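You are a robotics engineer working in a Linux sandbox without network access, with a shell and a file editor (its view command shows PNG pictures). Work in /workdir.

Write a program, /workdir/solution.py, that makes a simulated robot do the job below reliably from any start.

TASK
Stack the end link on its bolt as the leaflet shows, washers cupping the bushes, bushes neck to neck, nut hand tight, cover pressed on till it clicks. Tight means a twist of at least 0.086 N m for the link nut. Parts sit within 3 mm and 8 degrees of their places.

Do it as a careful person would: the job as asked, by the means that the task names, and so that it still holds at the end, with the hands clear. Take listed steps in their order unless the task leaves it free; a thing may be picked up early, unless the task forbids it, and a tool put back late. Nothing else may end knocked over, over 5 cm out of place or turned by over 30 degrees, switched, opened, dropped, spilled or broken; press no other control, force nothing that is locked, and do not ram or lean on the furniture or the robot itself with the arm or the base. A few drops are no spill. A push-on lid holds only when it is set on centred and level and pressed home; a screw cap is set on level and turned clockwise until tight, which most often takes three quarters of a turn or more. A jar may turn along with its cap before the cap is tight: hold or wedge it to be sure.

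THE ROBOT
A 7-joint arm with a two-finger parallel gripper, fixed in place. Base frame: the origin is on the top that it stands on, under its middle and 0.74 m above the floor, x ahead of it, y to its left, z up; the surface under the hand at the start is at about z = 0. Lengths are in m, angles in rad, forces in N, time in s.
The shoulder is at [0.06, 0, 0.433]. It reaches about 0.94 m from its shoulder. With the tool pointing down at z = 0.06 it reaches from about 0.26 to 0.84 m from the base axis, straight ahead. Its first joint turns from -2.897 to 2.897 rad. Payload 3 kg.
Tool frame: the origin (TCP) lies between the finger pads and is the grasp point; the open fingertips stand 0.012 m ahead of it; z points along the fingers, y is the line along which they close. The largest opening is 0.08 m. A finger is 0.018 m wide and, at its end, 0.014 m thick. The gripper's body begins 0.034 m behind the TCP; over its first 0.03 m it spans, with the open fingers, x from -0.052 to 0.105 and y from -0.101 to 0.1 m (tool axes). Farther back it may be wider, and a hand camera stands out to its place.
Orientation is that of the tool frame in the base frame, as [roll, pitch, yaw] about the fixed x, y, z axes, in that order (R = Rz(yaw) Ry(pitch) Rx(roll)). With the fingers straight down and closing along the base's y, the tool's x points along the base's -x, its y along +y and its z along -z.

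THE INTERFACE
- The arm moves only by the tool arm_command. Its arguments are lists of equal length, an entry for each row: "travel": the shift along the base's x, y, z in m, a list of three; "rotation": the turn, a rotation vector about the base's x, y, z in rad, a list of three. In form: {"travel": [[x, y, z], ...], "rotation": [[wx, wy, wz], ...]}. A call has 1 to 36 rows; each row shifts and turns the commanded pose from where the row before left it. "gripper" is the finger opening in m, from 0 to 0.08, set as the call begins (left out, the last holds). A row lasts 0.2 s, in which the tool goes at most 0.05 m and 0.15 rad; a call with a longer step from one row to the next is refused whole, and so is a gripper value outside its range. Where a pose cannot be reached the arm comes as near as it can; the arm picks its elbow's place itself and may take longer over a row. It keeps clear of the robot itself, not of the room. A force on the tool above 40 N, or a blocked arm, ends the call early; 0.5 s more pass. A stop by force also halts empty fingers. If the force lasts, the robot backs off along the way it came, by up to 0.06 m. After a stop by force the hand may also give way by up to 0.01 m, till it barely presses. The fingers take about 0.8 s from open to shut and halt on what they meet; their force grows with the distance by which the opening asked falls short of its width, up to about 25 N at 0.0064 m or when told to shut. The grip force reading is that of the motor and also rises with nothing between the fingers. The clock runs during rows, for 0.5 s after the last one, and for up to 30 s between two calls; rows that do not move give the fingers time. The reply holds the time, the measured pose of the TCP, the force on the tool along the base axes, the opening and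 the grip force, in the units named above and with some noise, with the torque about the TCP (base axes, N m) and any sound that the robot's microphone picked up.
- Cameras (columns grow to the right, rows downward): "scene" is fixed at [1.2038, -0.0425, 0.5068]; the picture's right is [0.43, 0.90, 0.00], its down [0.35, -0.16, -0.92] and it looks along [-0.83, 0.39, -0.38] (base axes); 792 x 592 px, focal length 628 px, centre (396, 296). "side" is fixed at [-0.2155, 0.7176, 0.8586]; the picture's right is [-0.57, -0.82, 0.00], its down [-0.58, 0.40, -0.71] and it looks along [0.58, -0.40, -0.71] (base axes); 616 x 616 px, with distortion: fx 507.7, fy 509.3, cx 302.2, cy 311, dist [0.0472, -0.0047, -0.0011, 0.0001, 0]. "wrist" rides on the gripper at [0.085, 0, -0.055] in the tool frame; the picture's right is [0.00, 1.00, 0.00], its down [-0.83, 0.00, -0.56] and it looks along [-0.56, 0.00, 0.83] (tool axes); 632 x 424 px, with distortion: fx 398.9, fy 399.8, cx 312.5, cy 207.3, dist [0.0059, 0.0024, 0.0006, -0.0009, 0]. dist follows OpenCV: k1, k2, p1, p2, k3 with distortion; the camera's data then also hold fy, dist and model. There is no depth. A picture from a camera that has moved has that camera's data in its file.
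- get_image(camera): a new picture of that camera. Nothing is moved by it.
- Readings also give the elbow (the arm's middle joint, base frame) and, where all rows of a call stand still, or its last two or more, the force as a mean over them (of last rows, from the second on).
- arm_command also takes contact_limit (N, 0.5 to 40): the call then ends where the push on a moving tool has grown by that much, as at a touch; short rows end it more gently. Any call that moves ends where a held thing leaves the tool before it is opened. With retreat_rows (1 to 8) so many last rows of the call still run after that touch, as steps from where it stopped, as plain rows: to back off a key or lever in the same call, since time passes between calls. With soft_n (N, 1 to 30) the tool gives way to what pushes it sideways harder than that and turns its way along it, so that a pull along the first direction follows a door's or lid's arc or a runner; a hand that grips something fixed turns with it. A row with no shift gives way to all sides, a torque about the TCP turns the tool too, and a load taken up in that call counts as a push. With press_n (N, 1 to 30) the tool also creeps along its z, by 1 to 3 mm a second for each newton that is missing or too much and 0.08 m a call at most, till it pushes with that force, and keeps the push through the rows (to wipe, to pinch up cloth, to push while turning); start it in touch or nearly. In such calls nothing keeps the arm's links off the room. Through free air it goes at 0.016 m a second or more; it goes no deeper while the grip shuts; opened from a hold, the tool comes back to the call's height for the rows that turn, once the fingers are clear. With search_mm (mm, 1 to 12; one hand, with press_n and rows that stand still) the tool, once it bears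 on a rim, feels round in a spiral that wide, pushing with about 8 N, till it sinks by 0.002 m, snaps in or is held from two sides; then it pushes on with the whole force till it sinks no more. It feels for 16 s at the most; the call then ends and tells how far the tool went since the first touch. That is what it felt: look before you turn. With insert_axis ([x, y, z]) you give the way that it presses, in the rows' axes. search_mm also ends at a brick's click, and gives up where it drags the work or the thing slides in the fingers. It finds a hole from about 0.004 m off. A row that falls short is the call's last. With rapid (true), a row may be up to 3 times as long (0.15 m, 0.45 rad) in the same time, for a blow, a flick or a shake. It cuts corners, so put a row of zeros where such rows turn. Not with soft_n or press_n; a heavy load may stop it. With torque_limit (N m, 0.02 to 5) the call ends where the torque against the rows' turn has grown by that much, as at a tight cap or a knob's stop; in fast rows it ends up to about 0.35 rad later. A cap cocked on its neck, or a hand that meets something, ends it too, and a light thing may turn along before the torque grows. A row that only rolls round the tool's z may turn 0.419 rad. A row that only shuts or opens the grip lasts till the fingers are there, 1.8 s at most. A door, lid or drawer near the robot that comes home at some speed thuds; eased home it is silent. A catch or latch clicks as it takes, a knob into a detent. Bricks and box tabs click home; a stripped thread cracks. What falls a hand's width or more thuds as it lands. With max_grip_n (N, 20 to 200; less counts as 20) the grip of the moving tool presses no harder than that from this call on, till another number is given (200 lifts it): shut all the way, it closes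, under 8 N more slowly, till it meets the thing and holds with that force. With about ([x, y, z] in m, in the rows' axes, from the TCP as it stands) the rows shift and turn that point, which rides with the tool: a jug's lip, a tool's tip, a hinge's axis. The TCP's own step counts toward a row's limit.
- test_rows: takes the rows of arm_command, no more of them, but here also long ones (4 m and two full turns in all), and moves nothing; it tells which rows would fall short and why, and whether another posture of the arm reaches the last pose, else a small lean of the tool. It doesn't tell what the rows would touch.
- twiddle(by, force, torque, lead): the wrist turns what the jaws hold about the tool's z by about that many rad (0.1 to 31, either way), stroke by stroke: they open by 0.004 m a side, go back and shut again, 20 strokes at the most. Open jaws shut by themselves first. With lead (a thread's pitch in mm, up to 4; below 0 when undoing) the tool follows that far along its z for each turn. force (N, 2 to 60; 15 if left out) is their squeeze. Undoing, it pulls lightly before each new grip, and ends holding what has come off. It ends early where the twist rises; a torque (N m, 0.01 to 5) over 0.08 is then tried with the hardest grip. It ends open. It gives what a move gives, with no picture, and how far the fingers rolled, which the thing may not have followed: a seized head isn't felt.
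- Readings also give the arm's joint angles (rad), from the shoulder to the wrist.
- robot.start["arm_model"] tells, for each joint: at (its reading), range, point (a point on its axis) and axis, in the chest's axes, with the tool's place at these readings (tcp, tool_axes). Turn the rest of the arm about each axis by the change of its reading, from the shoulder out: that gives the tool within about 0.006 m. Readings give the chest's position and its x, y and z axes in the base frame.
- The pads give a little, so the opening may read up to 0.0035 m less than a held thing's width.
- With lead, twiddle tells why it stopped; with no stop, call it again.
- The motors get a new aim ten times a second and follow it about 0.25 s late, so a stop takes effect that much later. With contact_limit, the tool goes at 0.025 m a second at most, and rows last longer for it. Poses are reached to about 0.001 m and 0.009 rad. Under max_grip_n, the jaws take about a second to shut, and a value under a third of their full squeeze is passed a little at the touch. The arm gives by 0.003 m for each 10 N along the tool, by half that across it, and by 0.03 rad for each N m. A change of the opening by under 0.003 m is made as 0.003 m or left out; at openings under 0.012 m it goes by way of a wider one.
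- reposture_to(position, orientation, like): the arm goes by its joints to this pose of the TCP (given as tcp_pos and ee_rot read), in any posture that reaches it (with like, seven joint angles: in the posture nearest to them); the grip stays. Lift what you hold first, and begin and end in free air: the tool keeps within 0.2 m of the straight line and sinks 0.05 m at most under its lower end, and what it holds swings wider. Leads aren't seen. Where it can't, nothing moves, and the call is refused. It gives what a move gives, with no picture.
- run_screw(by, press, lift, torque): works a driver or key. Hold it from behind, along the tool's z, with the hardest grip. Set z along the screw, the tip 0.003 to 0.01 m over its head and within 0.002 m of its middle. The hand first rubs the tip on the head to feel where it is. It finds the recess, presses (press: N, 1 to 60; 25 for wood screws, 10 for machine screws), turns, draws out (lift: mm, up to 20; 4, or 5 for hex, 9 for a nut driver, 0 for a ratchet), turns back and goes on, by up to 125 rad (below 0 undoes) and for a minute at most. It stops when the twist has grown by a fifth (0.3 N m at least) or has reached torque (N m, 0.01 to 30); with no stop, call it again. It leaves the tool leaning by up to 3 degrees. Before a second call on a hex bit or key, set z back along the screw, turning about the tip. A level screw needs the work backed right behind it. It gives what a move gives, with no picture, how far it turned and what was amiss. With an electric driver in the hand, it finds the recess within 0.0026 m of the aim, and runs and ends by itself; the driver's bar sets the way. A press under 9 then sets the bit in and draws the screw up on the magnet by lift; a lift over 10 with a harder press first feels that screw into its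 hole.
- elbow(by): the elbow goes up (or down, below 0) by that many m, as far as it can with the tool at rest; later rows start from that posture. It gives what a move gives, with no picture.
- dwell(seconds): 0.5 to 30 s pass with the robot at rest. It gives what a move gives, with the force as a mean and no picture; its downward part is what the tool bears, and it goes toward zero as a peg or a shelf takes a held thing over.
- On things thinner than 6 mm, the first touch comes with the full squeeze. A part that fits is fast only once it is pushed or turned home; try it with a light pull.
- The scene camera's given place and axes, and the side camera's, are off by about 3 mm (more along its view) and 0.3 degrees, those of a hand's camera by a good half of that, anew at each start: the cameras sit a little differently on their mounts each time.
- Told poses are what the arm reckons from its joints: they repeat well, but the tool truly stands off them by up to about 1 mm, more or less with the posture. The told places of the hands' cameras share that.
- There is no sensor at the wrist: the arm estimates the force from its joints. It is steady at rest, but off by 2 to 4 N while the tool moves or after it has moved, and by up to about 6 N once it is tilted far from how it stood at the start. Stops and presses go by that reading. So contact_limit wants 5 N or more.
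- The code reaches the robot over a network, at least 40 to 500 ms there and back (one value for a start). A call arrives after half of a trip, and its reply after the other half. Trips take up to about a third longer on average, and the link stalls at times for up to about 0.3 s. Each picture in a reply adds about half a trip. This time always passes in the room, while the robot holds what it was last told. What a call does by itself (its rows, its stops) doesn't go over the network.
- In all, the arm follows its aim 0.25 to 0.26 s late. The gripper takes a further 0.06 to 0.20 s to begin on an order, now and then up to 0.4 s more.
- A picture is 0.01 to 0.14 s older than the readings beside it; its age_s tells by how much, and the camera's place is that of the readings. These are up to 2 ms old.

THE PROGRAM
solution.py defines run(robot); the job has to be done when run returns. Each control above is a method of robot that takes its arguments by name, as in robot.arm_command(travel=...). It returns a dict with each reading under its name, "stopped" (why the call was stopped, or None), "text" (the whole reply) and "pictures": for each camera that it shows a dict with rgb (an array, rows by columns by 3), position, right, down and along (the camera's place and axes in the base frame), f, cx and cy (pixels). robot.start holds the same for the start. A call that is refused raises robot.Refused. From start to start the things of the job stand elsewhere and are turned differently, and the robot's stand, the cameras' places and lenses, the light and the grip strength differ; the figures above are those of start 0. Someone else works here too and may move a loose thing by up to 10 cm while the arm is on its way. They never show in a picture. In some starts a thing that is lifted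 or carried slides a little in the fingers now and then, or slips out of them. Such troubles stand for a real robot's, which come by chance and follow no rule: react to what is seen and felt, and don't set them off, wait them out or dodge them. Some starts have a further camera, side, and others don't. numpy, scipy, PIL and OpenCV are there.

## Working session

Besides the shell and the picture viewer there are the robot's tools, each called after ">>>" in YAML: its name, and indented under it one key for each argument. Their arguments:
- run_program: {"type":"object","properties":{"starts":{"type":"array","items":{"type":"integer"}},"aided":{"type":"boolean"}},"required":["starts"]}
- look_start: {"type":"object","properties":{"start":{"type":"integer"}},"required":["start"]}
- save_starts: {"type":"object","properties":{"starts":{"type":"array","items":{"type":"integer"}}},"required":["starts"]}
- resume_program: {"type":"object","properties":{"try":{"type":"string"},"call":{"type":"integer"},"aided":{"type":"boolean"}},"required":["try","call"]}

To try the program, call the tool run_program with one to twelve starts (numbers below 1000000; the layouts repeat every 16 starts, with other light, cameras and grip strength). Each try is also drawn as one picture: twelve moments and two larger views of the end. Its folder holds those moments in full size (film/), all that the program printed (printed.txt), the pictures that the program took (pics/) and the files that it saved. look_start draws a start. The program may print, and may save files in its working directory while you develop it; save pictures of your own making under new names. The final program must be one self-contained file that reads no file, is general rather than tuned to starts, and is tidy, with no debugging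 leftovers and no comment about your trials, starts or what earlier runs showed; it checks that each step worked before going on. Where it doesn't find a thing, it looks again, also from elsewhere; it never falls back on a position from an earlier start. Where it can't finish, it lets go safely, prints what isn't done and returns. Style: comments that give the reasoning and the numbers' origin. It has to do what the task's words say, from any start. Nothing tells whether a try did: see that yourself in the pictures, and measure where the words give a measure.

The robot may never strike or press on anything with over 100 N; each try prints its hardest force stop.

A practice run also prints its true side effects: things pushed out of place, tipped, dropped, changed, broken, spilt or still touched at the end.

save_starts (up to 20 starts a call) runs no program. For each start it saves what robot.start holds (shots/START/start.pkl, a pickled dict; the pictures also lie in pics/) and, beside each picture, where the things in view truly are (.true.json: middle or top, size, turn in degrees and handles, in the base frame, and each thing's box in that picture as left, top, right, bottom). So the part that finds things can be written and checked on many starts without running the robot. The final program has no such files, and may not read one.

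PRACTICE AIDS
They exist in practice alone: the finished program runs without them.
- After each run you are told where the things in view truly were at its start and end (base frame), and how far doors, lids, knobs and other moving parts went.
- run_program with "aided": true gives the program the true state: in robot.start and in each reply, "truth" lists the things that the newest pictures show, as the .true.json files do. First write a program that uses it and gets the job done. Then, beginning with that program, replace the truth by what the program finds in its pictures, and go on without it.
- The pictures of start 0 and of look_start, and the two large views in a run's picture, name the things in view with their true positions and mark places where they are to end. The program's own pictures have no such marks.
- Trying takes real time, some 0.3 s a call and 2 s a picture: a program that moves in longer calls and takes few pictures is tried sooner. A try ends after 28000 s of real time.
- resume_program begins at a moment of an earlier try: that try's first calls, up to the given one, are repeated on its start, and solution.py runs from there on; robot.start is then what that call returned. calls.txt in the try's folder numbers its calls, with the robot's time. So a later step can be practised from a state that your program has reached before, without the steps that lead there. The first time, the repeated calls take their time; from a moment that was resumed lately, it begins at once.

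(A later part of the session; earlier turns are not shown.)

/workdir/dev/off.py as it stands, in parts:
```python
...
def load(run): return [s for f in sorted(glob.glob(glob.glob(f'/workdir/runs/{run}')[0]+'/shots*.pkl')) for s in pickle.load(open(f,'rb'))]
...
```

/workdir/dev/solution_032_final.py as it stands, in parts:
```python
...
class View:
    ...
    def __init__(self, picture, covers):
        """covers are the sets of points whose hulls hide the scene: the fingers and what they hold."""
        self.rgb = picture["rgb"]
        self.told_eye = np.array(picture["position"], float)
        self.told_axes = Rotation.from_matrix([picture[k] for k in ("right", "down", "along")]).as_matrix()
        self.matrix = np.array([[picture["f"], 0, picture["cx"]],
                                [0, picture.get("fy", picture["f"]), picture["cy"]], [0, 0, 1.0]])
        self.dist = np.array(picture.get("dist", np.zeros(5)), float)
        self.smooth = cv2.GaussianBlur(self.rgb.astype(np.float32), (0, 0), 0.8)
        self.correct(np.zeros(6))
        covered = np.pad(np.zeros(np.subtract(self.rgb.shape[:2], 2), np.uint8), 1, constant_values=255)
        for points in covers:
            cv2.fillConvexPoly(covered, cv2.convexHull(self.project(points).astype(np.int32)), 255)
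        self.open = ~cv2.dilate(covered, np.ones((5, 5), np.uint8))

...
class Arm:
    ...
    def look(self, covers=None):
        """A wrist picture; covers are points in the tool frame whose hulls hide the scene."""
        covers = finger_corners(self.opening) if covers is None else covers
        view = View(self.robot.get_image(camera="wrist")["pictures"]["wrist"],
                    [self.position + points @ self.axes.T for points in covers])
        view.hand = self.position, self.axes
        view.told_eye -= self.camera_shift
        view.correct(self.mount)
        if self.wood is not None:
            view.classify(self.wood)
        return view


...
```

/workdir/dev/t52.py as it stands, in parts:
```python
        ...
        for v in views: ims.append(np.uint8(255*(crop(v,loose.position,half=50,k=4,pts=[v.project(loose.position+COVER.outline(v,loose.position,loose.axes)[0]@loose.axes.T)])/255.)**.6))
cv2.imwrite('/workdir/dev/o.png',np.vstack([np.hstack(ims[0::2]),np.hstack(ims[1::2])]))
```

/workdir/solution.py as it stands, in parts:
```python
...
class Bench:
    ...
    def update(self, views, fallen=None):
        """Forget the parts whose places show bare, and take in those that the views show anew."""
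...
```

View /workdir/runs/032_start234/film.png

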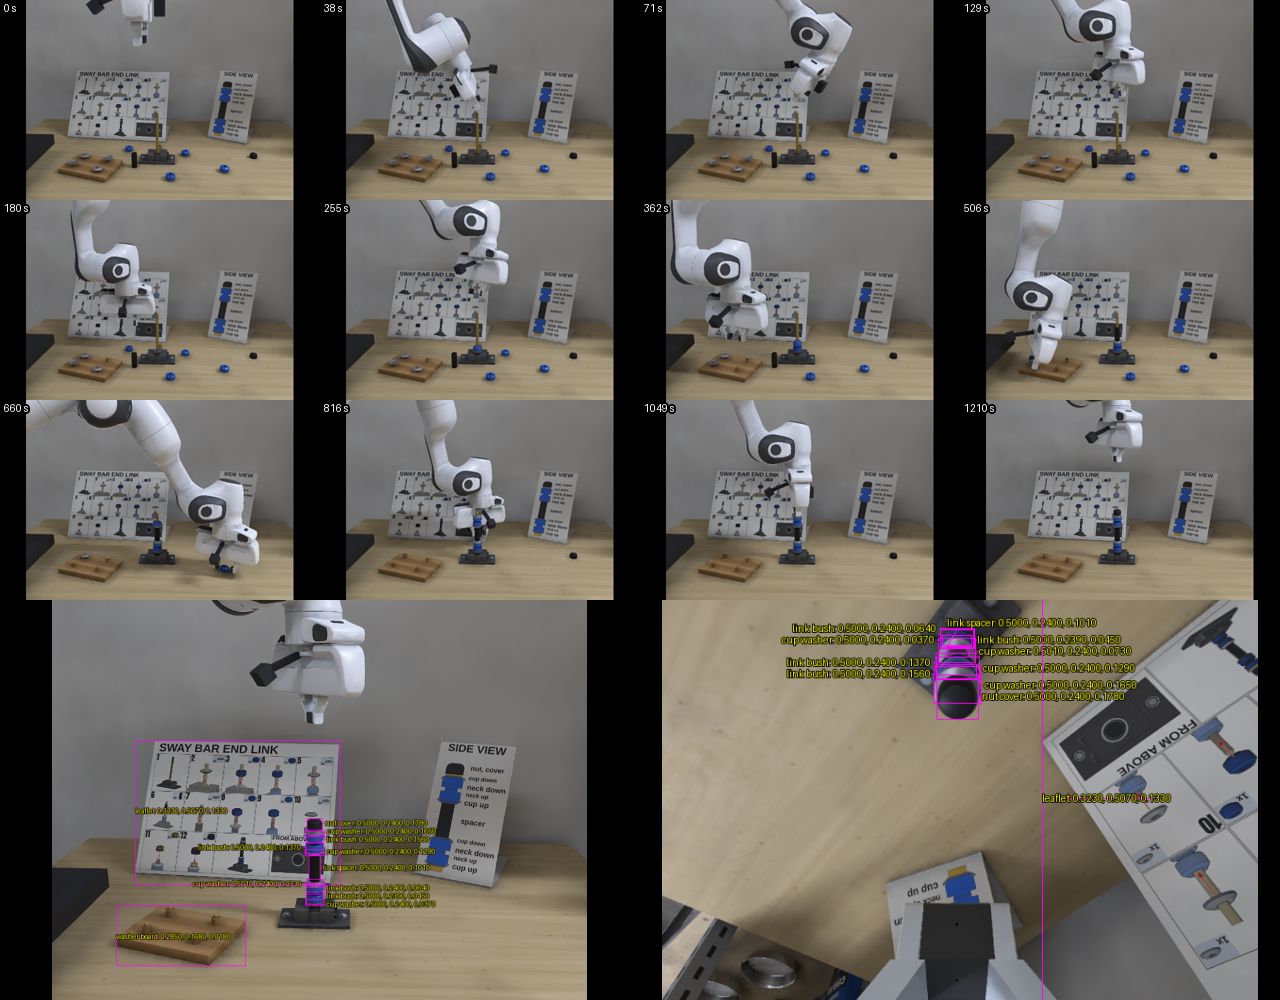

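```bash
cd /workdir; python3 - <<'E'
import glob,json,cv2,numpy as np
B={227:(.5,-.26),228:(.559,.148),229:(.5,.24),230:(.45,-.24),231:(.452,.043),232:(.4,-.29),233:(.5,.24),234:(.5,.24),235:(.523,.113),236:(.523,.113)}
out=[]
for st,b in B.items():
    d='/workdir/runs/032_start%d'%st
    im=cv2.imread(sorted(glob.glob(d+'/film/*.png'))[-1]); c=json.load(open(d+'/pics/000_scene.json'))
    A=np.array([c[k] for k in('right','down','along')])
    sc=im.shape[0]/cv2.imread(d+'/pics/000_scene.png').shape[0]
    def pr(z):
        l=A@(np.array([*b,z])-c['position']); return sc*np.array([c['cx']+c['f']*l[0]/l[2],c['cy']+c['f']*l[1]/l[2]])
    t,f=pr(.2),pr(.015); h=np.linalg.norm(t-f); u=(f-t)/h; n=np.array([u[1],-u[0]]); k=h/500
    M=np.c_[n*k,u*k,t-n*k*62]
    o=cv2.warpAffine(im,M,(124,500),flags=cv2.INTER_CUBIC|cv2.WARP_INVERSE_MAP); o=cv2.convertScaleAbs(o,alpha=1.5)
    cv2.putText(o,str(st),(3,16),0,.6,(0,255,255),2); out.append(o)
cv2.imwrite('/workdir/dev/o.png',np.hstack(out))
# the pictures before each extra search
rows=[]
for st,t in ((227,495.5),(228,691.0),(231,592.6)):
    d='/workdir/runs/032_start%d'%st
    L=[l.split() for l in open(d+'/calls.txt') if l[0].isdigit()]
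    I=[l for l in L if l[3]=='get_image']; P=sorted(glob.glob(d+'/pics/*_wrist.png'))[1:]
    k=sum(float(l[1])<t for l in I); print(st,len(I),len(P),[l[1] for l in I[k-3:k+1]],[l[1] for l in I[k+7:k+11]])
    r=[]
    for j in (k-3,k-2,k-1,k+7):
        im=cv2.resize(cv2.imread(P[j]),(316,212)); cv2.putText(im,'%d %ss'%(st,I[j][1]),(3,16),0,.5,(0,255,255),1); r.append(im)
    rows.append(np.hstack(r))
cv2.imwrite('/workdir/dev/o2.png',np.vstack(rows))
E
```

```text
227 105 105 ['468.8', '480.4', '483.6', '495.7'] ['527.8', '530.9', '534.5', '553.5']
228 102 102 ['665.2', '676.3', '679.6', '691.1'] ['738.7', '742.0', '746.6', '773.3']
231 102 102 ['568.0', '576.5', '580.1', '592.8'] ['625.7', '629.1', '633.0', '653.4']
```

View /workdir/dev/o.png

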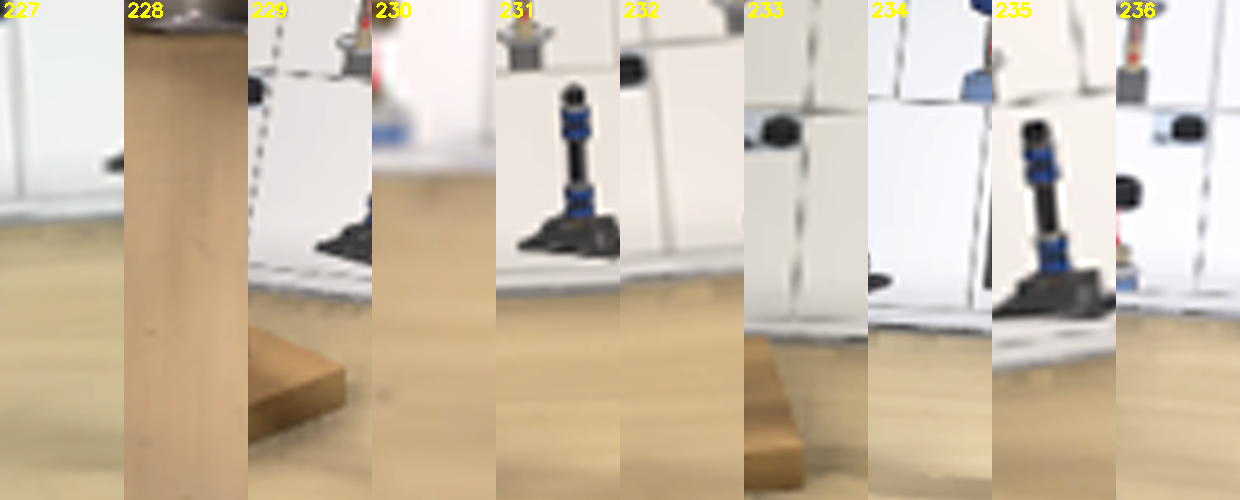

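View /workdir/dev/o2.png

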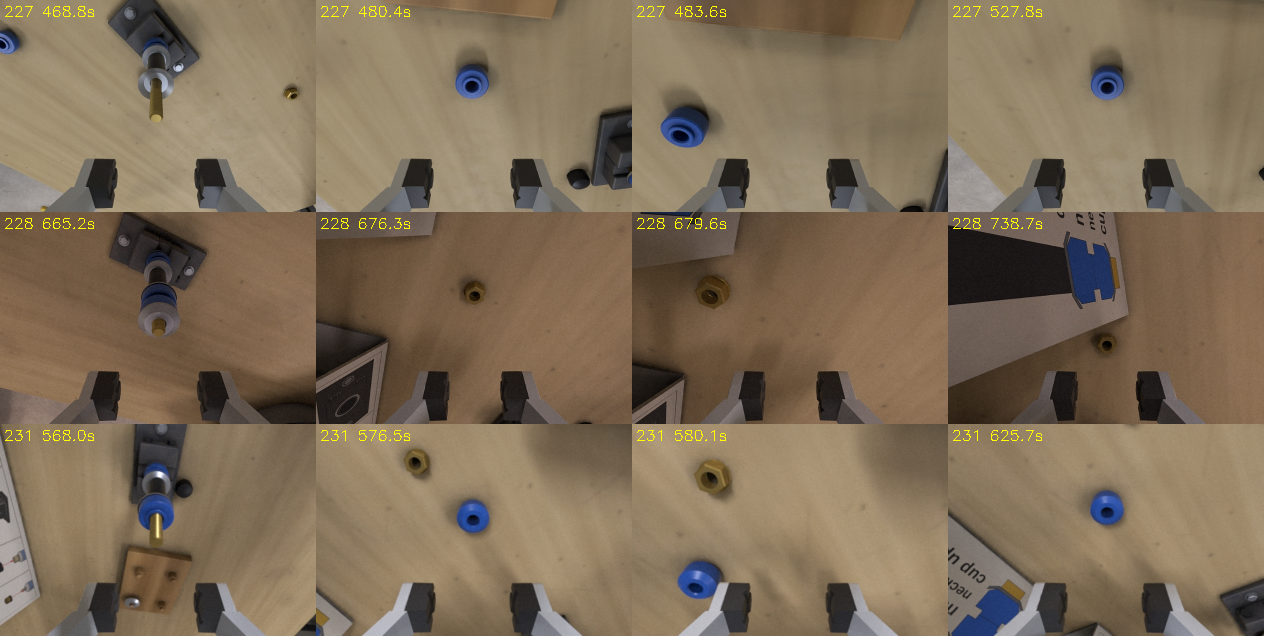

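```bash
cd /workdir; python3 - <<'E'
import glob,json,cv2,numpy as np
B={227:(.5,-.26),228:(.559,.148),229:(.5,.24),230:(.45,-.24),231:(.452,.043),232:(.4,-.29),233:(.5,.24),234:(.5,.24),235:(.523,.113),236:(.523,.113)}
out=[]
for st,b in B.items():
    d='/workdir/runs/032_start%d'%st
    im=cv2.imread(sorted(glob.glob(d+'/film/*.png'))[-1]); c=json.load(open(d+'/pics/000_scene.json'))
    sh=cv2.imread(d+'/pics/000_scene.png').shape; print(im.shape,sh)
    A=np.array([c[k] for k in('right','down','along')])
    def pr(z):
        l=A@(np.array([*b,z])-c['position']); return np.array([c['cx']+c['f']*l[0]/l[2],c['cy']+c['f']*l[1]/l[2]])
    t,f=pr(.2),pr(.015); h=np.linalg.norm(t-f); u=(f-t)/h; n=np.array([u[1],-u[0]]); k=h/500
    M=np.c_[n*k,u*k,t-n*k*62]
    o=cv2.warpAffine(im,M,(124,500),flags=cv2.INTER_CUBIC|cv2.WARP_INVERSE_MAP); o=cv2.convertScaleAbs(o,alpha=1.5)
    cv2.putText(o,str(st),(3,16),0,.6,(0,255,255),2); out.append(o)
cv2.imwrite('/workdir/dev/o.png',np.hstack(out))
E
```

```text
(400, 640, 3) (592, 792, 3)
(400, 640, 3) (592, 792, 3)
(400, 640, 3) (592, 792, 3)
(400, 640, 3) (592, 792, 3)
(400, 640, 3) (592, 792, 3)
(400, 640, 3) (592, 792, 3)
(400, 640, 3) (592, 792, 3)
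(400, 640, 3) (592, 792, 3)
(400, 640, 3) (592, 792, 3)
(400, 640, 3) (592, 792, 3)
```

View /workdir/dev/o.png

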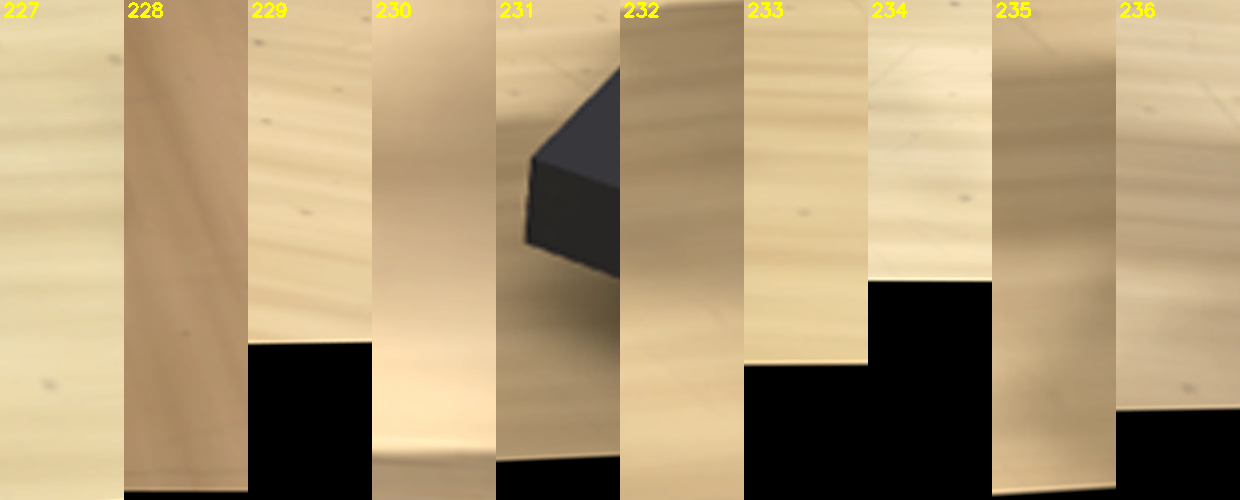

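```bash
cd /workdir; python3 - <<'E'
import glob,json,cv2,numpy as np
B={227:(.5,-.26),228:(.559,.148),229:(.5,.24),230:(.45,-.24),231:(.452,.043),232:(.4,-.29),233:(.5,.24),234:(.5,.24),235:(.523,.113),236:(.523,.113)}
out=[]
for st,b in B.items():
    d='/workdir/runs/032_start%d'%st
    im=cv2.imread(sorted(glob.glob(d+'/film/*.png'))[-1]); c=json.load(open(d+'/pics/000_scene.json'))
    A=np.array([c[k] for k in('right','down','along')]); sc=400/592
    def pr(z):
        l=A@(np.array([*b,z])-c['position']); return sc*np.array([c['cx']+c['f']*l[0]/l[2],c['cy']+c['f']*l[1]/l[2]])+[(640-792*sc)/2,0]
    t,f=pr(.2),pr(.015); h=np.linalg.norm(t-f); u=(f-t)/h; n=np.array([u[1],-u[0]]); k=h/500
    M=np.c_[n*k,u*k,t-n*k*62]
    o=cv2.warpAffine(im,M,(124,500),flags=cv2.INTER_CUBIC|cv2.WARP_INVERSE_MAP); o=cv2.convertScaleAbs(o,alpha=1.5)
    cv2.putText(o,str(st),(3,16),0,.6,(0,255,255),2); out.append(o)
cv2.imwrite('/workdir/dev/o.png',np.hstack(out))
E
```

```text
(no output)
```

View /workdir/dev/o.png

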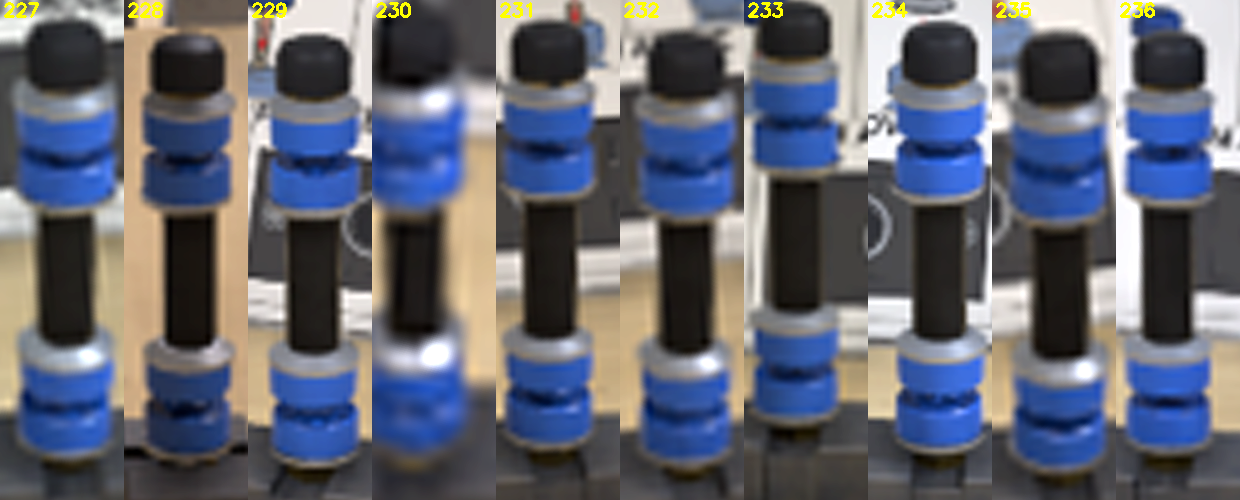

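```bash
cd /workdir; cmp solution.py dev/solution_032_final.py && echo same
```

```text
same
```

>>> run_program:
  starts: [237,238,239,240,241,242,243,244,245,246]

```text
start 237: the program ran to its end; ended at 1256 s after 554 calls; force stops 0; side effects: none; picture: runs/033_start237/film.png
truly, at the start (base frame, m): cup washer middle [0.045, 0.324, 0.033], turned -24.0 degrees; link bush middle [0.475, 0.22, 0.01], turned -32.0 degrees; link bush middle [0.579, 0.207, 0.01], turned 11.0 degrees; cup washer middle [0.071, 0.382, 0.029], turned -24.0 degrees; link spacer middle [0.457, 0.36, 0.025], turned -88.0 degrees; cup washer middle [0.153, 0.345, 0.033], turned -24.0 degrees; link bush middle [0.632, 0.42, 0.01], turned -113.0 degrees; link bush middle [0.429, 0.312, 0.01], turned 2.0 degrees; cup washer middle [0.127, 0.287, 0.029], turned -24.0 degrees; link nut middle [0.589, 0.371, 0.006], turned -87.0 degrees; nut cover middle [0.669, 0.36, 0.009], turned 114.0 degrees
truly, at the end (base frame, m): cup washer middle [0.35, 0.29, 0.129], turned -67.0 degrees; link bush middle [0.35, 0.29, 0.045], turned -28.0 degrees; link bush middle [0.35, 0.29, 0.156], turned 34.0 degrees; cup washer middle [0.35, 0.29, 0.165], turned -69.0 degrees; link spacer middle [0.35, 0.289, 0.101], turned -86.0 degrees; cup washer middle [0.351, 0.29, 0.037], turned -63.0 degrees; link bush middle [0.35, 0.29, 0.137], turned -105.0 degrees; link bush middle [0.35, 0.289, 0.064], turned 5.0 degrees; cup washer middle [0.349, 0.29, 0.073], turned -56.0 degrees; link nut middle [0.35, 0.29, 0.173], turned -62.0 degrees; nut cover middle [0.35, 0.29, 0.178], turned 127.0 degrees; washer board middle [0.099, 0.334, 0.018], turned -24.0 degrees; leaflet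 middle [0.187, 0.6, 0.133], turned 2.0 degrees
Done: the link is stacked, the nut is tight and the cover has clicked.

start 238: the program ran to its end; ended at 1089 s after 552 calls; force stops 0; side effects: none; picture: runs/033_start238/film.png
truly, at the start (base frame, m): cup washer middle [0.054, 0.318, 0.033], turned -3.0 degrees; link bush middle [0.505, 0.352, 0.01], turned -49.0 degrees; link bush middle [0.644, 0.297, 0.01], turned -3.0 degrees; cup washer middle [0.058, 0.382, 0.029], turned -3.0 degrees; link spacer middle [0.331, 0.236, 0.025], turned -93.0 degrees; cup washer middle [0.148, 0.377, 0.033], turned -3.0 degrees; link bush middle [0.747, 0.305, 0.01], turned 79.0 degrees; link bush middle [0.412, 0.356, 0.01], turned -13.0 degrees; cup washer middle [0.144, 0.313, 0.029], turned -3.0 degrees; link nut middle [0.606, 0.398, 0.006], turned -8.0 degrees; nut cover middle [0.321, 0.397, 0.009], turned 171.0 degrees; leaflet middle [0.149, 0.572, 0.133], turned 5.0 degrees
truly, at the end (base frame, m): cup washer middle [0.351, 0.29, 0.129], turned -50.0 degrees; link bush middle [0.35, 0.29, 0.045], turned -47.0 degrees; link bush middle [0.35, 0.29, 0.156], turned 15.0 degrees; cup washer middle [0.35, 0.29, 0.165], turned -50.0 degrees; link spacer middle [0.35, 0.29, 0.101], turned -88.0 degrees; cup washer middle [0.35, 0.289, 0.037], turned 17.0 degrees; link bush middle [0.35, 0.289, 0.137], turned 100.0 degrees; link bush middle [0.35, 0.289, 0.064], turned -12.0 degrees; cup washer middle [0.349, 0.29, 0.073], turned -24.0 degrees; link nut middle [0.35, 0.29, 0.173], turned 57.0 degrees; nut cover middle [0.35, 0.29, 0.178], turned 160.0 degrees; washer board middle [0.101, 0.348, 0.018], turned -3.0 degrees; leaflet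 middle [0.149, 0.572, 0.133], turned 5.0 degrees
Done: the link is stacked, the nut is tight and the cover has clicked.

start 239: the program ran to its end; ended at 978 s after 529 calls; force stops 0; side effects: none; picture: runs/033_start239/film.png
truly, at the start (base frame, m): 
truly, at the end (base frame, m): cup washer middle [0.291, 0.45, 0.129], turned -111.0 degrees; link bush middle [0.291, 0.45, 0.137], turned 169.0 degrees; link bush middle [0.29, 0.45, 0.156], turned -51.0 degrees; cup washer middle [0.29, 0.45, 0.165], turned -103.0 degrees; link spacer middle [0.291, 0.45, 0.101], turned -21.0 degrees; cup washer middle [0.29, 0.45, 0.037], turned -101.0 degrees; link bush middle [0.291, 0.45, 0.045], turned 22.0 degrees; link bush middle [0.29, 0.45, 0.064], turned -84.0 degrees; cup washer middle [0.29, 0.45, 0.073], turned -107.0 degrees; link nut middle [0.29, 0.45, 0.173], turned -79.0 degrees; nut cover middle [0.29, 0.45, 0.178], turned 30.0 degrees; washer board middle [0.248, 0.648, 0.018], turned -94.0 degrees; leaflet middle [0.584, 0.611, 0.133], turned -84.0 degrees
Done: the link is stacked, the nut is tight and the cover has clicked.

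start 240: the program ran to its end; ended at 1000 s after 529 calls; force stops 0; side effects: none; picture: runs/033_start240/film.png
truly, at the start (base frame, m): cup washer middle [0.214, 0.247, 0.033], turned -14.0 degrees; link bush middle [0.602, 0.425, 0.01], turned -1.0 degrees; link bush middle [0.686, 0.137, 0.01], turned -20.0 degrees; cup washer middle [0.23, 0.309, 0.029], turned -14.0 degrees; link spacer middle [0.67, 0.314, 0.025], turned -134.0 degrees; cup washer middle [0.317, 0.287, 0.033], turned -14.0 degrees; link bush middle [0.449, 0.402, 0.01], turned 142.0 degrees; link bush middle [0.656, 0.269, 0.01], turned 4.0 degrees; cup washer middle [0.301, 0.225, 0.029], turned -14.0 degrees; link nut middle [0.527, 0.138, 0.006], turned -154.0 degrees; nut cover middle [0.721, 0.371, 0.009], turned -50.0 degrees; leaflet middle [0.343, 0.54, 0.133], turned -1.0 degrees; washer board middle [0.266, 0.267, 0.018], turned -14.0 degrees
truly, at the end (base frame, m): cup washer middle [0.45, 0.29, 0.129], turned -36.0 degrees; link bush middle [0.45, 0.29, 0.137], turned -4.0 degrees; link bush middle [0.449, 0.29, 0.156], turned 4.0 degrees; cup washer middle [0.45, 0.29, 0.165], turned -40.0 degrees; link spacer middle [0.45, 0.29, 0.101], turned -120.0 degrees; cup washer middle [0.45, 0.29, 0.037], turned 21.0 degrees; link bush middle [0.45, 0.29, 0.045], turned 135.0 degrees; link bush middle [0.45, 0.29, 0.064], turned 16.0 degrees; cup washer middle [0.45, 0.29, 0.073], turned -22.0 degrees; link nut middle [0.45, 0.29, 0.173], turned -128.0 degrees; nut cover middle [0.45, 0.29, 0.178], turned -38.0 degrees; leaflet middle [0.343, 0.54, 0.133], turned -1.0 degrees; washer board middle [0.266, 0.267, 0.018], turned -14.0 degrees
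Done: the link is stacked, the nut is tight and the cover has clicked.

start 241: the program ran to its end; ended at 1103 s after 524 calls; force stops 0; side effects: none; picture: runs/033_start241/film.png
truly, at the start (base frame, m): 
truly, at the end (base frame, m): cup washer middle [0.559, 0.148, 0.129], turned 166.0 degrees; link bush middle [0.559, 0.149, 0.137], turned 41.0 degrees; link bush middle [0.559, 0.149, 0.156], turned -116.0 degrees; cup washer middle [0.559, 0.148, 0.073], turned 159.0 degrees; link spacer middle [0.558, 0.149, 0.101], turned 88.0 degrees; cup washer middle [0.559, 0.148, 0.037], turned 140.0 degrees; link bush middle [0.559, 0.148, 0.046], turned -38.0 degrees; link bush middle [0.559, 0.148, 0.064], turned -99.0 degrees; cup washer middle [0.559, 0.149, 0.165], turned 160.0 degrees; link nut middle [0.559, 0.148, 0.173], turned 90.0 degrees; nut cover middle [0.559, 0.148, 0.178], turned -107.0 degrees; leaflet middle [0.857, 0.061, 0.133], turned -136.0 degrees; washer board middle [0.566, 0.383, 0.018], turned -174.0 degrees
Done: the link is stacked, the nut is tight and the cover has clicked.

start 242: the program ran to its end; ended at 1045 s after 514 calls; force stops 0; side effects: none; picture: runs/033_start242/film.png
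truly, at the start (base frame, m): cup washer middle [0.522, 0.387, 0.033], turned -132.0 degrees; link bush middle [0.515, 0.183, 0.01], turned 74.0 degrees; link bush middle [0.336, -0.155, 0.01], turned -114.0 degrees; cup washer middle [0.569, 0.345, 0.029], turned -132.0 degrees; link spacer middle [0.452, -0.073, 0.025], turned 40.0 degrees; cup washer middle [0.51, 0.278, 0.033], turned -132.0 degrees; link bush middle [0.468, -0.135, 0.01], turned -179.0 degrees; link bush middle [0.362, -0.06, 0.01], turned -156.0 degrees; cup washer middle [0.462, 0.32, 0.029], turned -132.0 degrees; link nut middle [0.407, 0.157, 0.006], turned 47.0 degrees; nut cover middle [0.254, -0.158, 0.009], turned 160.0 degrees; side view leaflet middle [0.425, -0.338, 0.133], turned -130.0 degrees
truly, at the end (base frame, m): cup washer middle [0.452, 0.042, 0.129], turned -157.0 degrees; link bush middle [0.453, 0.043, 0.045], turned 58.0 degrees; link bush middle [0.453, 0.043, 0.156], turned -80.0 degrees; cup washer middle [0.453, 0.042, 0.165], turned -160.0 degrees; link spacer middle [0.452, 0.042, 0.101], turned 56.0 degrees; cup washer middle [0.453, 0.042, 0.037], turned -171.0 degrees; link bush middle [0.452, 0.043, 0.137], turned -159.0 degrees; link bush middle [0.453, 0.042, 0.064], turned -138.0 degrees; cup washer middle [0.453, 0.043, 0.073], turned -140.0 degrees; link nut middle [0.453, 0.042, 0.173], turned 21.0 degrees; nut cover middle [0.453, 0.042, 0.178], turned -154.0 degrees; leaflet middle [0.738, -0.106, 0.133], turned -135.0 degrees
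Done: the link is stacked, the nut is tight and the cover has clicked.

start 243: the program ran to its end; ended at 1063 s after 531 calls; force stops 0; side effects: none; picture: runs/033_start243/film.png
truly, at the start (base frame, m): cup washer middle [0.168, -0.39, 0.033], turned -19.0 degrees; link bush middle [0.361, -0.415, 0.01], turned 10.0 degrees; link bush middle [0.782, -0.36, 0.01], turned -13.0 degrees; cup washer middle [0.189, -0.329, 0.029], turned -19.0 degrees; link spacer middle [0.665, -0.205, 0.025], turned -94.0 degrees; cup washer middle [0.274, -0.359, 0.033], turned -19.0 degrees; link bush middle [0.604, -0.179, 0.01], turned 62.0 degrees; link bush middle [0.625, -0.28, 0.01], turned 3.0 degrees; cup washer middle [0.253, -0.419, 0.029], turned -19.0 degrees; link nut middle [0.716, -0.151, 0.006], turned -25.0 degrees; nut cover middle [0.541, -0.312, 0.009], turned -63.0 degrees; leaflet middle [0.387, 0.029, 0.133], turned 0.0 degrees; side view leaflet middle [0.737, 0.054, 0.133], turned 1.0 degrees
truly, at the end (base frame, m): cup washer middle [0.5, -0.261, 0.129], turned 28.0 degrees; link bush middle [0.5, -0.26, 0.137], turned 33.0 degrees; link bush middle [0.5, -0.26, 0.156], turned -18.0 degrees; cup washer middle [0.5, -0.26, 0.165], turned 19.0 degrees; link spacer middle [0.5, -0.26, 0.101], turned -105.0 degrees; cup washer middle [0.5, -0.26, 0.037], turned 9.0 degrees; link bush middle [0.5, -0.26, 0.045], turned 48.0 degrees; link bush middle [0.501, -0.26, 0.064], turned -2.0 degrees; cup washer middle [0.5, -0.259, 0.073], turned 23.0 degrees; link nut middle [0.5, -0.26, 0.173], turned -77.0 degrees; nut cover middle [0.5, -0.26, 0.178], turned -60.0 degrees; leaflet middle [0.387, 0.029, 0.133], turned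 0.0 degrees
Done: the link is stacked, the nut is tight and the cover has clicked.

start 244: the program ran to its end; ended at 1066 s after 555 calls; force stops 0; side effects: none; picture: runs/033_start244/film.png
truly, at the start (base frame, m): cup washer middle [0.816, 0.328, 0.033], turned -160.0 degrees; link bush middle [0.631, 0.111, 0.01], turned 78.0 degrees; link bush middle [0.39, -0.026, 0.01], turned -152.0 degrees; cup washer middle [0.838, 0.267, 0.029], turned -160.0 degrees; link spacer middle [0.392, 0.047, 0.025], turned -140.0 degrees; cup washer middle [0.754, 0.237, 0.033], turned -160.0 degrees; link bush middle [0.597, 0.261, 0.01], turned 21.0 degrees; link bush middle [0.469, 0.048, 0.01], turned -165.0 degrees; cup washer middle [0.732, 0.297, 0.029], turned -160.0 degrees; link nut middle [0.525, -0.101, 0.006], turned 37.0 degrees; nut cover middle [0.449, 0.199, 0.009], turned -178.0 degrees; side view leaflet middle [0.558, -0.286, 0.133], turned -131.0 degrees
truly, at the end (base frame, m): cup washer middle [0.559, 0.148, 0.129], turned -164.0 degrees; link bush middle [0.559, 0.149, 0.045], turned 84.0 degrees; link bush middle [0.559, 0.148, 0.156], turned -131.0 degrees; cup washer middle [0.559, 0.148, 0.165], turned -162.0 degrees; link spacer middle [0.558, 0.148, 0.101], turned -133.0 degrees; cup washer middle [0.559, 0.148, 0.037], turned -150.0 degrees; link bush middle [0.559, 0.149, 0.137], turned 13.0 degrees; link bush middle [0.559, 0.148, 0.064], turned -143.0 degrees; cup washer middle [0.559, 0.149, 0.073], turned -167.0 degrees; link nut middle [0.559, 0.148, 0.173], turned -150.0 degrees; nut cover middle [0.559, 0.148, 0.178], turned 169.0 degrees; leaflet middle [0.847, 0.012, 0.133], turned -131.0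 degrees; washer board middle [0.785, 0.282, 0.018], turned -160.0 degrees
Done: the link is stacked, the nut is tight and the cover has clicked.

start 245: the program ran to its end; ended at 1067 s after 549 calls; force stops 0; side effects: none; picture: runs/033_start245/film.png
truly, at the start (base frame, m): cup washer middle [0.22, 0.296, 0.033], turned -28.0 degrees; link bush middle [0.477, 0.133, 0.01], turned 127.0 degrees; link bush middle [0.698, 0.192, 0.01], turned 14.0 degrees; cup washer middle [0.249, 0.352, 0.029], turned -28.0 degrees; link spacer middle [0.593, 0.152, 0.025], turned 84.0 degrees; cup washer middle [0.329, 0.311, 0.033], turned -28.0 degrees; link bush middle [0.508, 0.19, 0.01], turned 72.0 degrees; link bush middle [0.626, 0.338, 0.01], turned -19.0 degrees; cup washer middle [0.299, 0.254, 0.029], turned -28.0 degrees; link nut middle [0.656, 0.467, 0.006], turned -32.0 degrees; nut cover middle [0.807, 0.168, 0.009], turned 116.0 degrees; leaflet middle [0.329, 0.51, 0.133], turned 1.0 degrees; washer board middle [0.274, 0.303, 0.018], turned -28.0 degrees
truly, at the end (base frame, m): cup washer middle [0.499, 0.24, 0.129], turned -47.0 degrees; link bush middle [0.5, 0.24, 0.137], turned 143.0 degrees; link bush middle [0.501, 0.24, 0.156], turned 27.0 degrees; cup washer middle [0.501, 0.24, 0.165], turned -48.0 degrees; link spacer middle [0.5, 0.24, 0.101], turned 97.0 degrees; cup washer middle [0.5, 0.24, 0.037], turned -48.0 degrees; link bush middle [0.5, 0.24, 0.045], turned 77.0 degrees; link bush middle [0.5, 0.24, 0.064], turned -33.0 degrees; cup washer middle [0.5, 0.241, 0.073], turned -45.0 degrees; link nut middle [0.5, 0.24, 0.173], turned -76.0 degrees; nut cover middle [0.5, 0.24, 0.178], turned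 132.0 degrees; leaflet middle [0.329, 0.51, 0.133], turned 1.0 degrees; washer board middle [0.274, 0.303, 0.018], turned -28.0 degrees
Done: the link is stacked, the nut is tight and the cover has clicked.

start 246: the program ran to its end; ended at 1146 s after 547 calls; force stops 0; side effects: none; picture: runs/033_start246/film.png
truly, at the start (base frame, m): cup washer middle [0.669, -0.102, 0.033], turned 153.0 degrees; link bush middle [0.424, -0.343, 0.01], turned 155.0 degrees; link bush middle [0.318, -0.184, 0.01], turned -153.0 degrees; cup washer middle [0.64, -0.159, 0.029], turned 153.0 degrees; link spacer middle [0.254, -0.339, 0.025], turned 37.0 degrees; cup washer middle [0.56, -0.118, 0.033], turned 153.0 degrees; link bush middle [0.504, -0.3, 0.01], turned 63.0 degrees; link bush middle [0.278, -0.275, 0.01], turned -149.0 degrees; cup washer middle [0.589, -0.061, 0.029], turned 153.0 degrees; link nut middle [0.179, -0.242, 0.006], turned 154.0 degrees; nut cover middle [0.316, -0.356, 0.009], turned 180.0 degrees; side view leaflet middle [0.196, -0.542, 0.133], turned 178.0 degrees
truly, at the end (base frame, m): cup washer middle [0.45, -0.24, 0.129], turned 130.0 degrees; link bush middle [0.45, -0.24, 0.137], turned 167.0 degrees; link bush middle [0.45, -0.24, 0.064], turned -150.0 degrees; cup washer middle [0.45, -0.24, 0.073], turned 136.0 degrees; link spacer middle [0.45, -0.239, 0.101], turned 63.0 degrees; cup washer middle [0.45, -0.24, 0.037], turned 172.0 degrees; link bush middle [0.45, -0.24, 0.046], turned 67.0 degrees; link bush middle [0.45, -0.24, 0.156], turned -129.0 degrees; cup washer middle [0.451, -0.24, 0.165], turned 128.0 degrees; link nut middle [0.45, -0.24, 0.173], turned -78.0 degrees;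 nut cover middle [0.45, -0.24, 0.178], turned -157.0 degrees; leaflet middle [0.557, -0.514, 0.133], turned -178.0 degrees; washer board middle [0.614, -0.11, 0.018], turned 153.0 degrees
Done: the link is stacked, the nut is tight and the cover has clicked.
```

```bash
cd /workdir; python3 - <<'E'
import glob,json,cv2,re,numpy as np
B={237:(.35,.29),238:(.35,.29),239:(.29,.45),240:(.45,.29),241:(.559,.148),242:(.453,.042),243:(.5,-.26),244:(.559,.148),245:(.5,.24),246:(.45,-.24)}
out=[]
for st,b in B.items():
    d='/workdir/runs/033_start%d'%st
    im=cv2.imread(sorted(glob.glob(d+'/film/*.png'))[-1]); c=json.load(open(d+'/pics/000_scene.json'))
    A=np.array([c[k] for k in('right','down','along')]); sc=400/592
    def pr(z):
        l=A@(np.array([*b,z])-c['position']); return sc*np.array([c['cx']+c['f']*l[0]/l[2],c['cy']+c['f']*l[1]/l[2]])+[(640-792*sc)/2,0]
    t,f=pr(.205),pr(.015); h=np.linalg.norm(t-f); u=(f-t)/h; n=np.array([u[1],-u[0]]); k=h/440
    M=np.c_[n*k,u*k,t-n*k*62]
    o=cv2.warpAffine(im,M,(124,440),flags=cv2.INTER_CUBIC|cv2.WARP_INVERSE_MAP); o=cv2.convertScaleAbs(o,alpha=1.5)
    cv2.putText(o,str(st),(3,16),0,.6,(0,255,255),2); out.append(o)
cv2.imwrite('/workdir/dev/o.png',np.hstack(out))
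# each picture by the camera's place: h = held part over the bolt, b = look at the bolt, t = look at a part on the table, s = survey
B.update({227:(.5,-.26),228:(.559,.148),229:(.5,.24),230:(.45,-.24),231:(.452,.043),232:(.4,-.29),233:(.5,.24),234:(.5,.24),235:(.523,.113),236:(.523,.113)})
for d in sorted(glob.glob('/workdir/runs/03[23]_*')):
    L=[l.split() for l in open(d+'/calls.txt') if l[0].isdigit()]; b=np.array(B[int(d[-3:])])
    s=''
    for f in sorted(glob.glob(d+'/pics/*_wrist.json'))[22:]:
        c=json.load(open(f)); p=np.array(c['position']); R=np.array([c[k] for k in('right','down','along')])
        tcp=p+0.093*R[2]+0.0397*R[1]
        s+='s' if tcp[2]>.33 else 't' if tcp[2]<.17 else 'b' if abs(tcp[2]-.23)<.004 else 'h'
    print(d[-3:],s.replace('ttthbb','.'),'twiddles',sum(l[3]=='twiddle' for l in L))
E
```

```text
227 .ttthhbb....ttsssssss....bbbbbbbb. twiddles 4
228 .........ttsssssss.bbbbbb. twiddles 3
229 .....tt.....bbbbbb. twiddles 3
230 ttthhbb.........bbbbbb. twiddles 3
231 .......ttsssssss...bbbbbb. twiddles 3
232 .....tt.....bbbbbb. twiddles 3
233 ..........bbbbbb. twiddles 3
234 ..........bbbbbb. twiddles 3
235 ..........bbbbbb. twiddles 3
236 tt..........bbbbbb. twiddles 3
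237 .....tt.tt....bbbbbb. twiddles 3
238 ......tt....bbbbbb. twiddles 3
239 ..........bbbbbb. twiddles 3
240 ..........bbbbbb. twiddles 3
241 ..........bbbbbb. twiddles 3
242 ..........bbbbbb. twiddles 3
243 ..........bbbbbb. twiddles 3
244 ..ttsssssss........bbbbbb. twiddles 3
245 .....tt.....bbbbbbbb. twiddles 4
246 ......ttsssssss....bbbbbb. twiddles 3
```

View /workdir/dev/o.png

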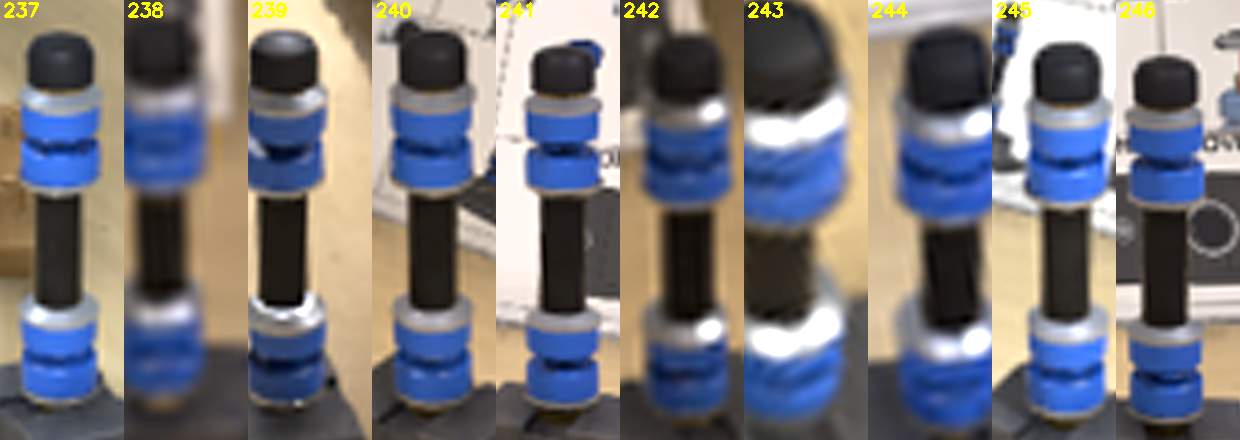

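```bash
cd /workdir; python3 - <<'E'
import glob,json,cv2,numpy as np
rows=[]
for st,k in ((244,22+12),(246,22+36)):
    P=sorted(glob.glob('/workdir/runs/033_start%d/pics/*_wrist.png'%st)); r=[]
    for j in (k,k+1,k+9):
        im=cv2.resize(cv2.imread(P[j]),(316,212)); cv2.putText(im,'%d %s'%(st,P[j][-13:-10]),(3,16),0,.5,(0,255,255),1); r.append(im)
    rows.append(np.hstack(r))
cv2.imwrite('/workdir/dev/o2.png',np.vstack(rows))
E
cmp solution.py dev/solution_032_final.py && cmp solution.py runs/033_start246/solution.py && echo "solution.py is the file that was tried"; grep -n "^import\|^from\|print(\|pickle\|truth\|imwrite\|sleep" solution.py; grep -n -i "#.*\(trial\|start [0-9]\|earlier run\|debug\|TODO\)" solution.py; tail -n 14 solution.py
```

```text
solution.py is the file that was tried
2:import cv2
3:import numpy as np
4:from scipy.spatial.transform import Rotation
1623:                print("While leaving:", setback)
1638:        print("Done: the link is stacked, the nut is tight and the cover has clicked.")
1640:        print(f"Not done: {trouble}. Still to go on the bolt:", ", ".join(shape.name for shape, _, _ in STACK[done:]))


def run(robot):
    job, done = Job(robot), 0
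    try:
        job.set_up()
        for step in STACK:
            job.add(*step)
            done += 1
        print("Done: the link is stacked, the nut is tight and the cover has clicked.")
    except Exception as trouble:   # whatever it was, what is left to do is told and the hand is emptied
        print(f"Not done: {trouble}. Still to go on the bolt:", ", ".join(shape.name for shape, _, _ in STACK[done:]))
    if job.bench:   # before that, the hand has stayed high and empty
        job.leave()
```

View /workdir/dev/o2.png

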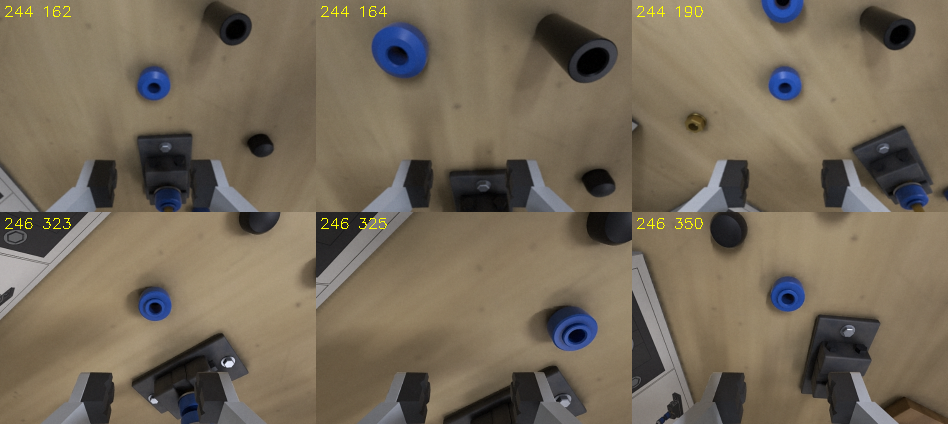

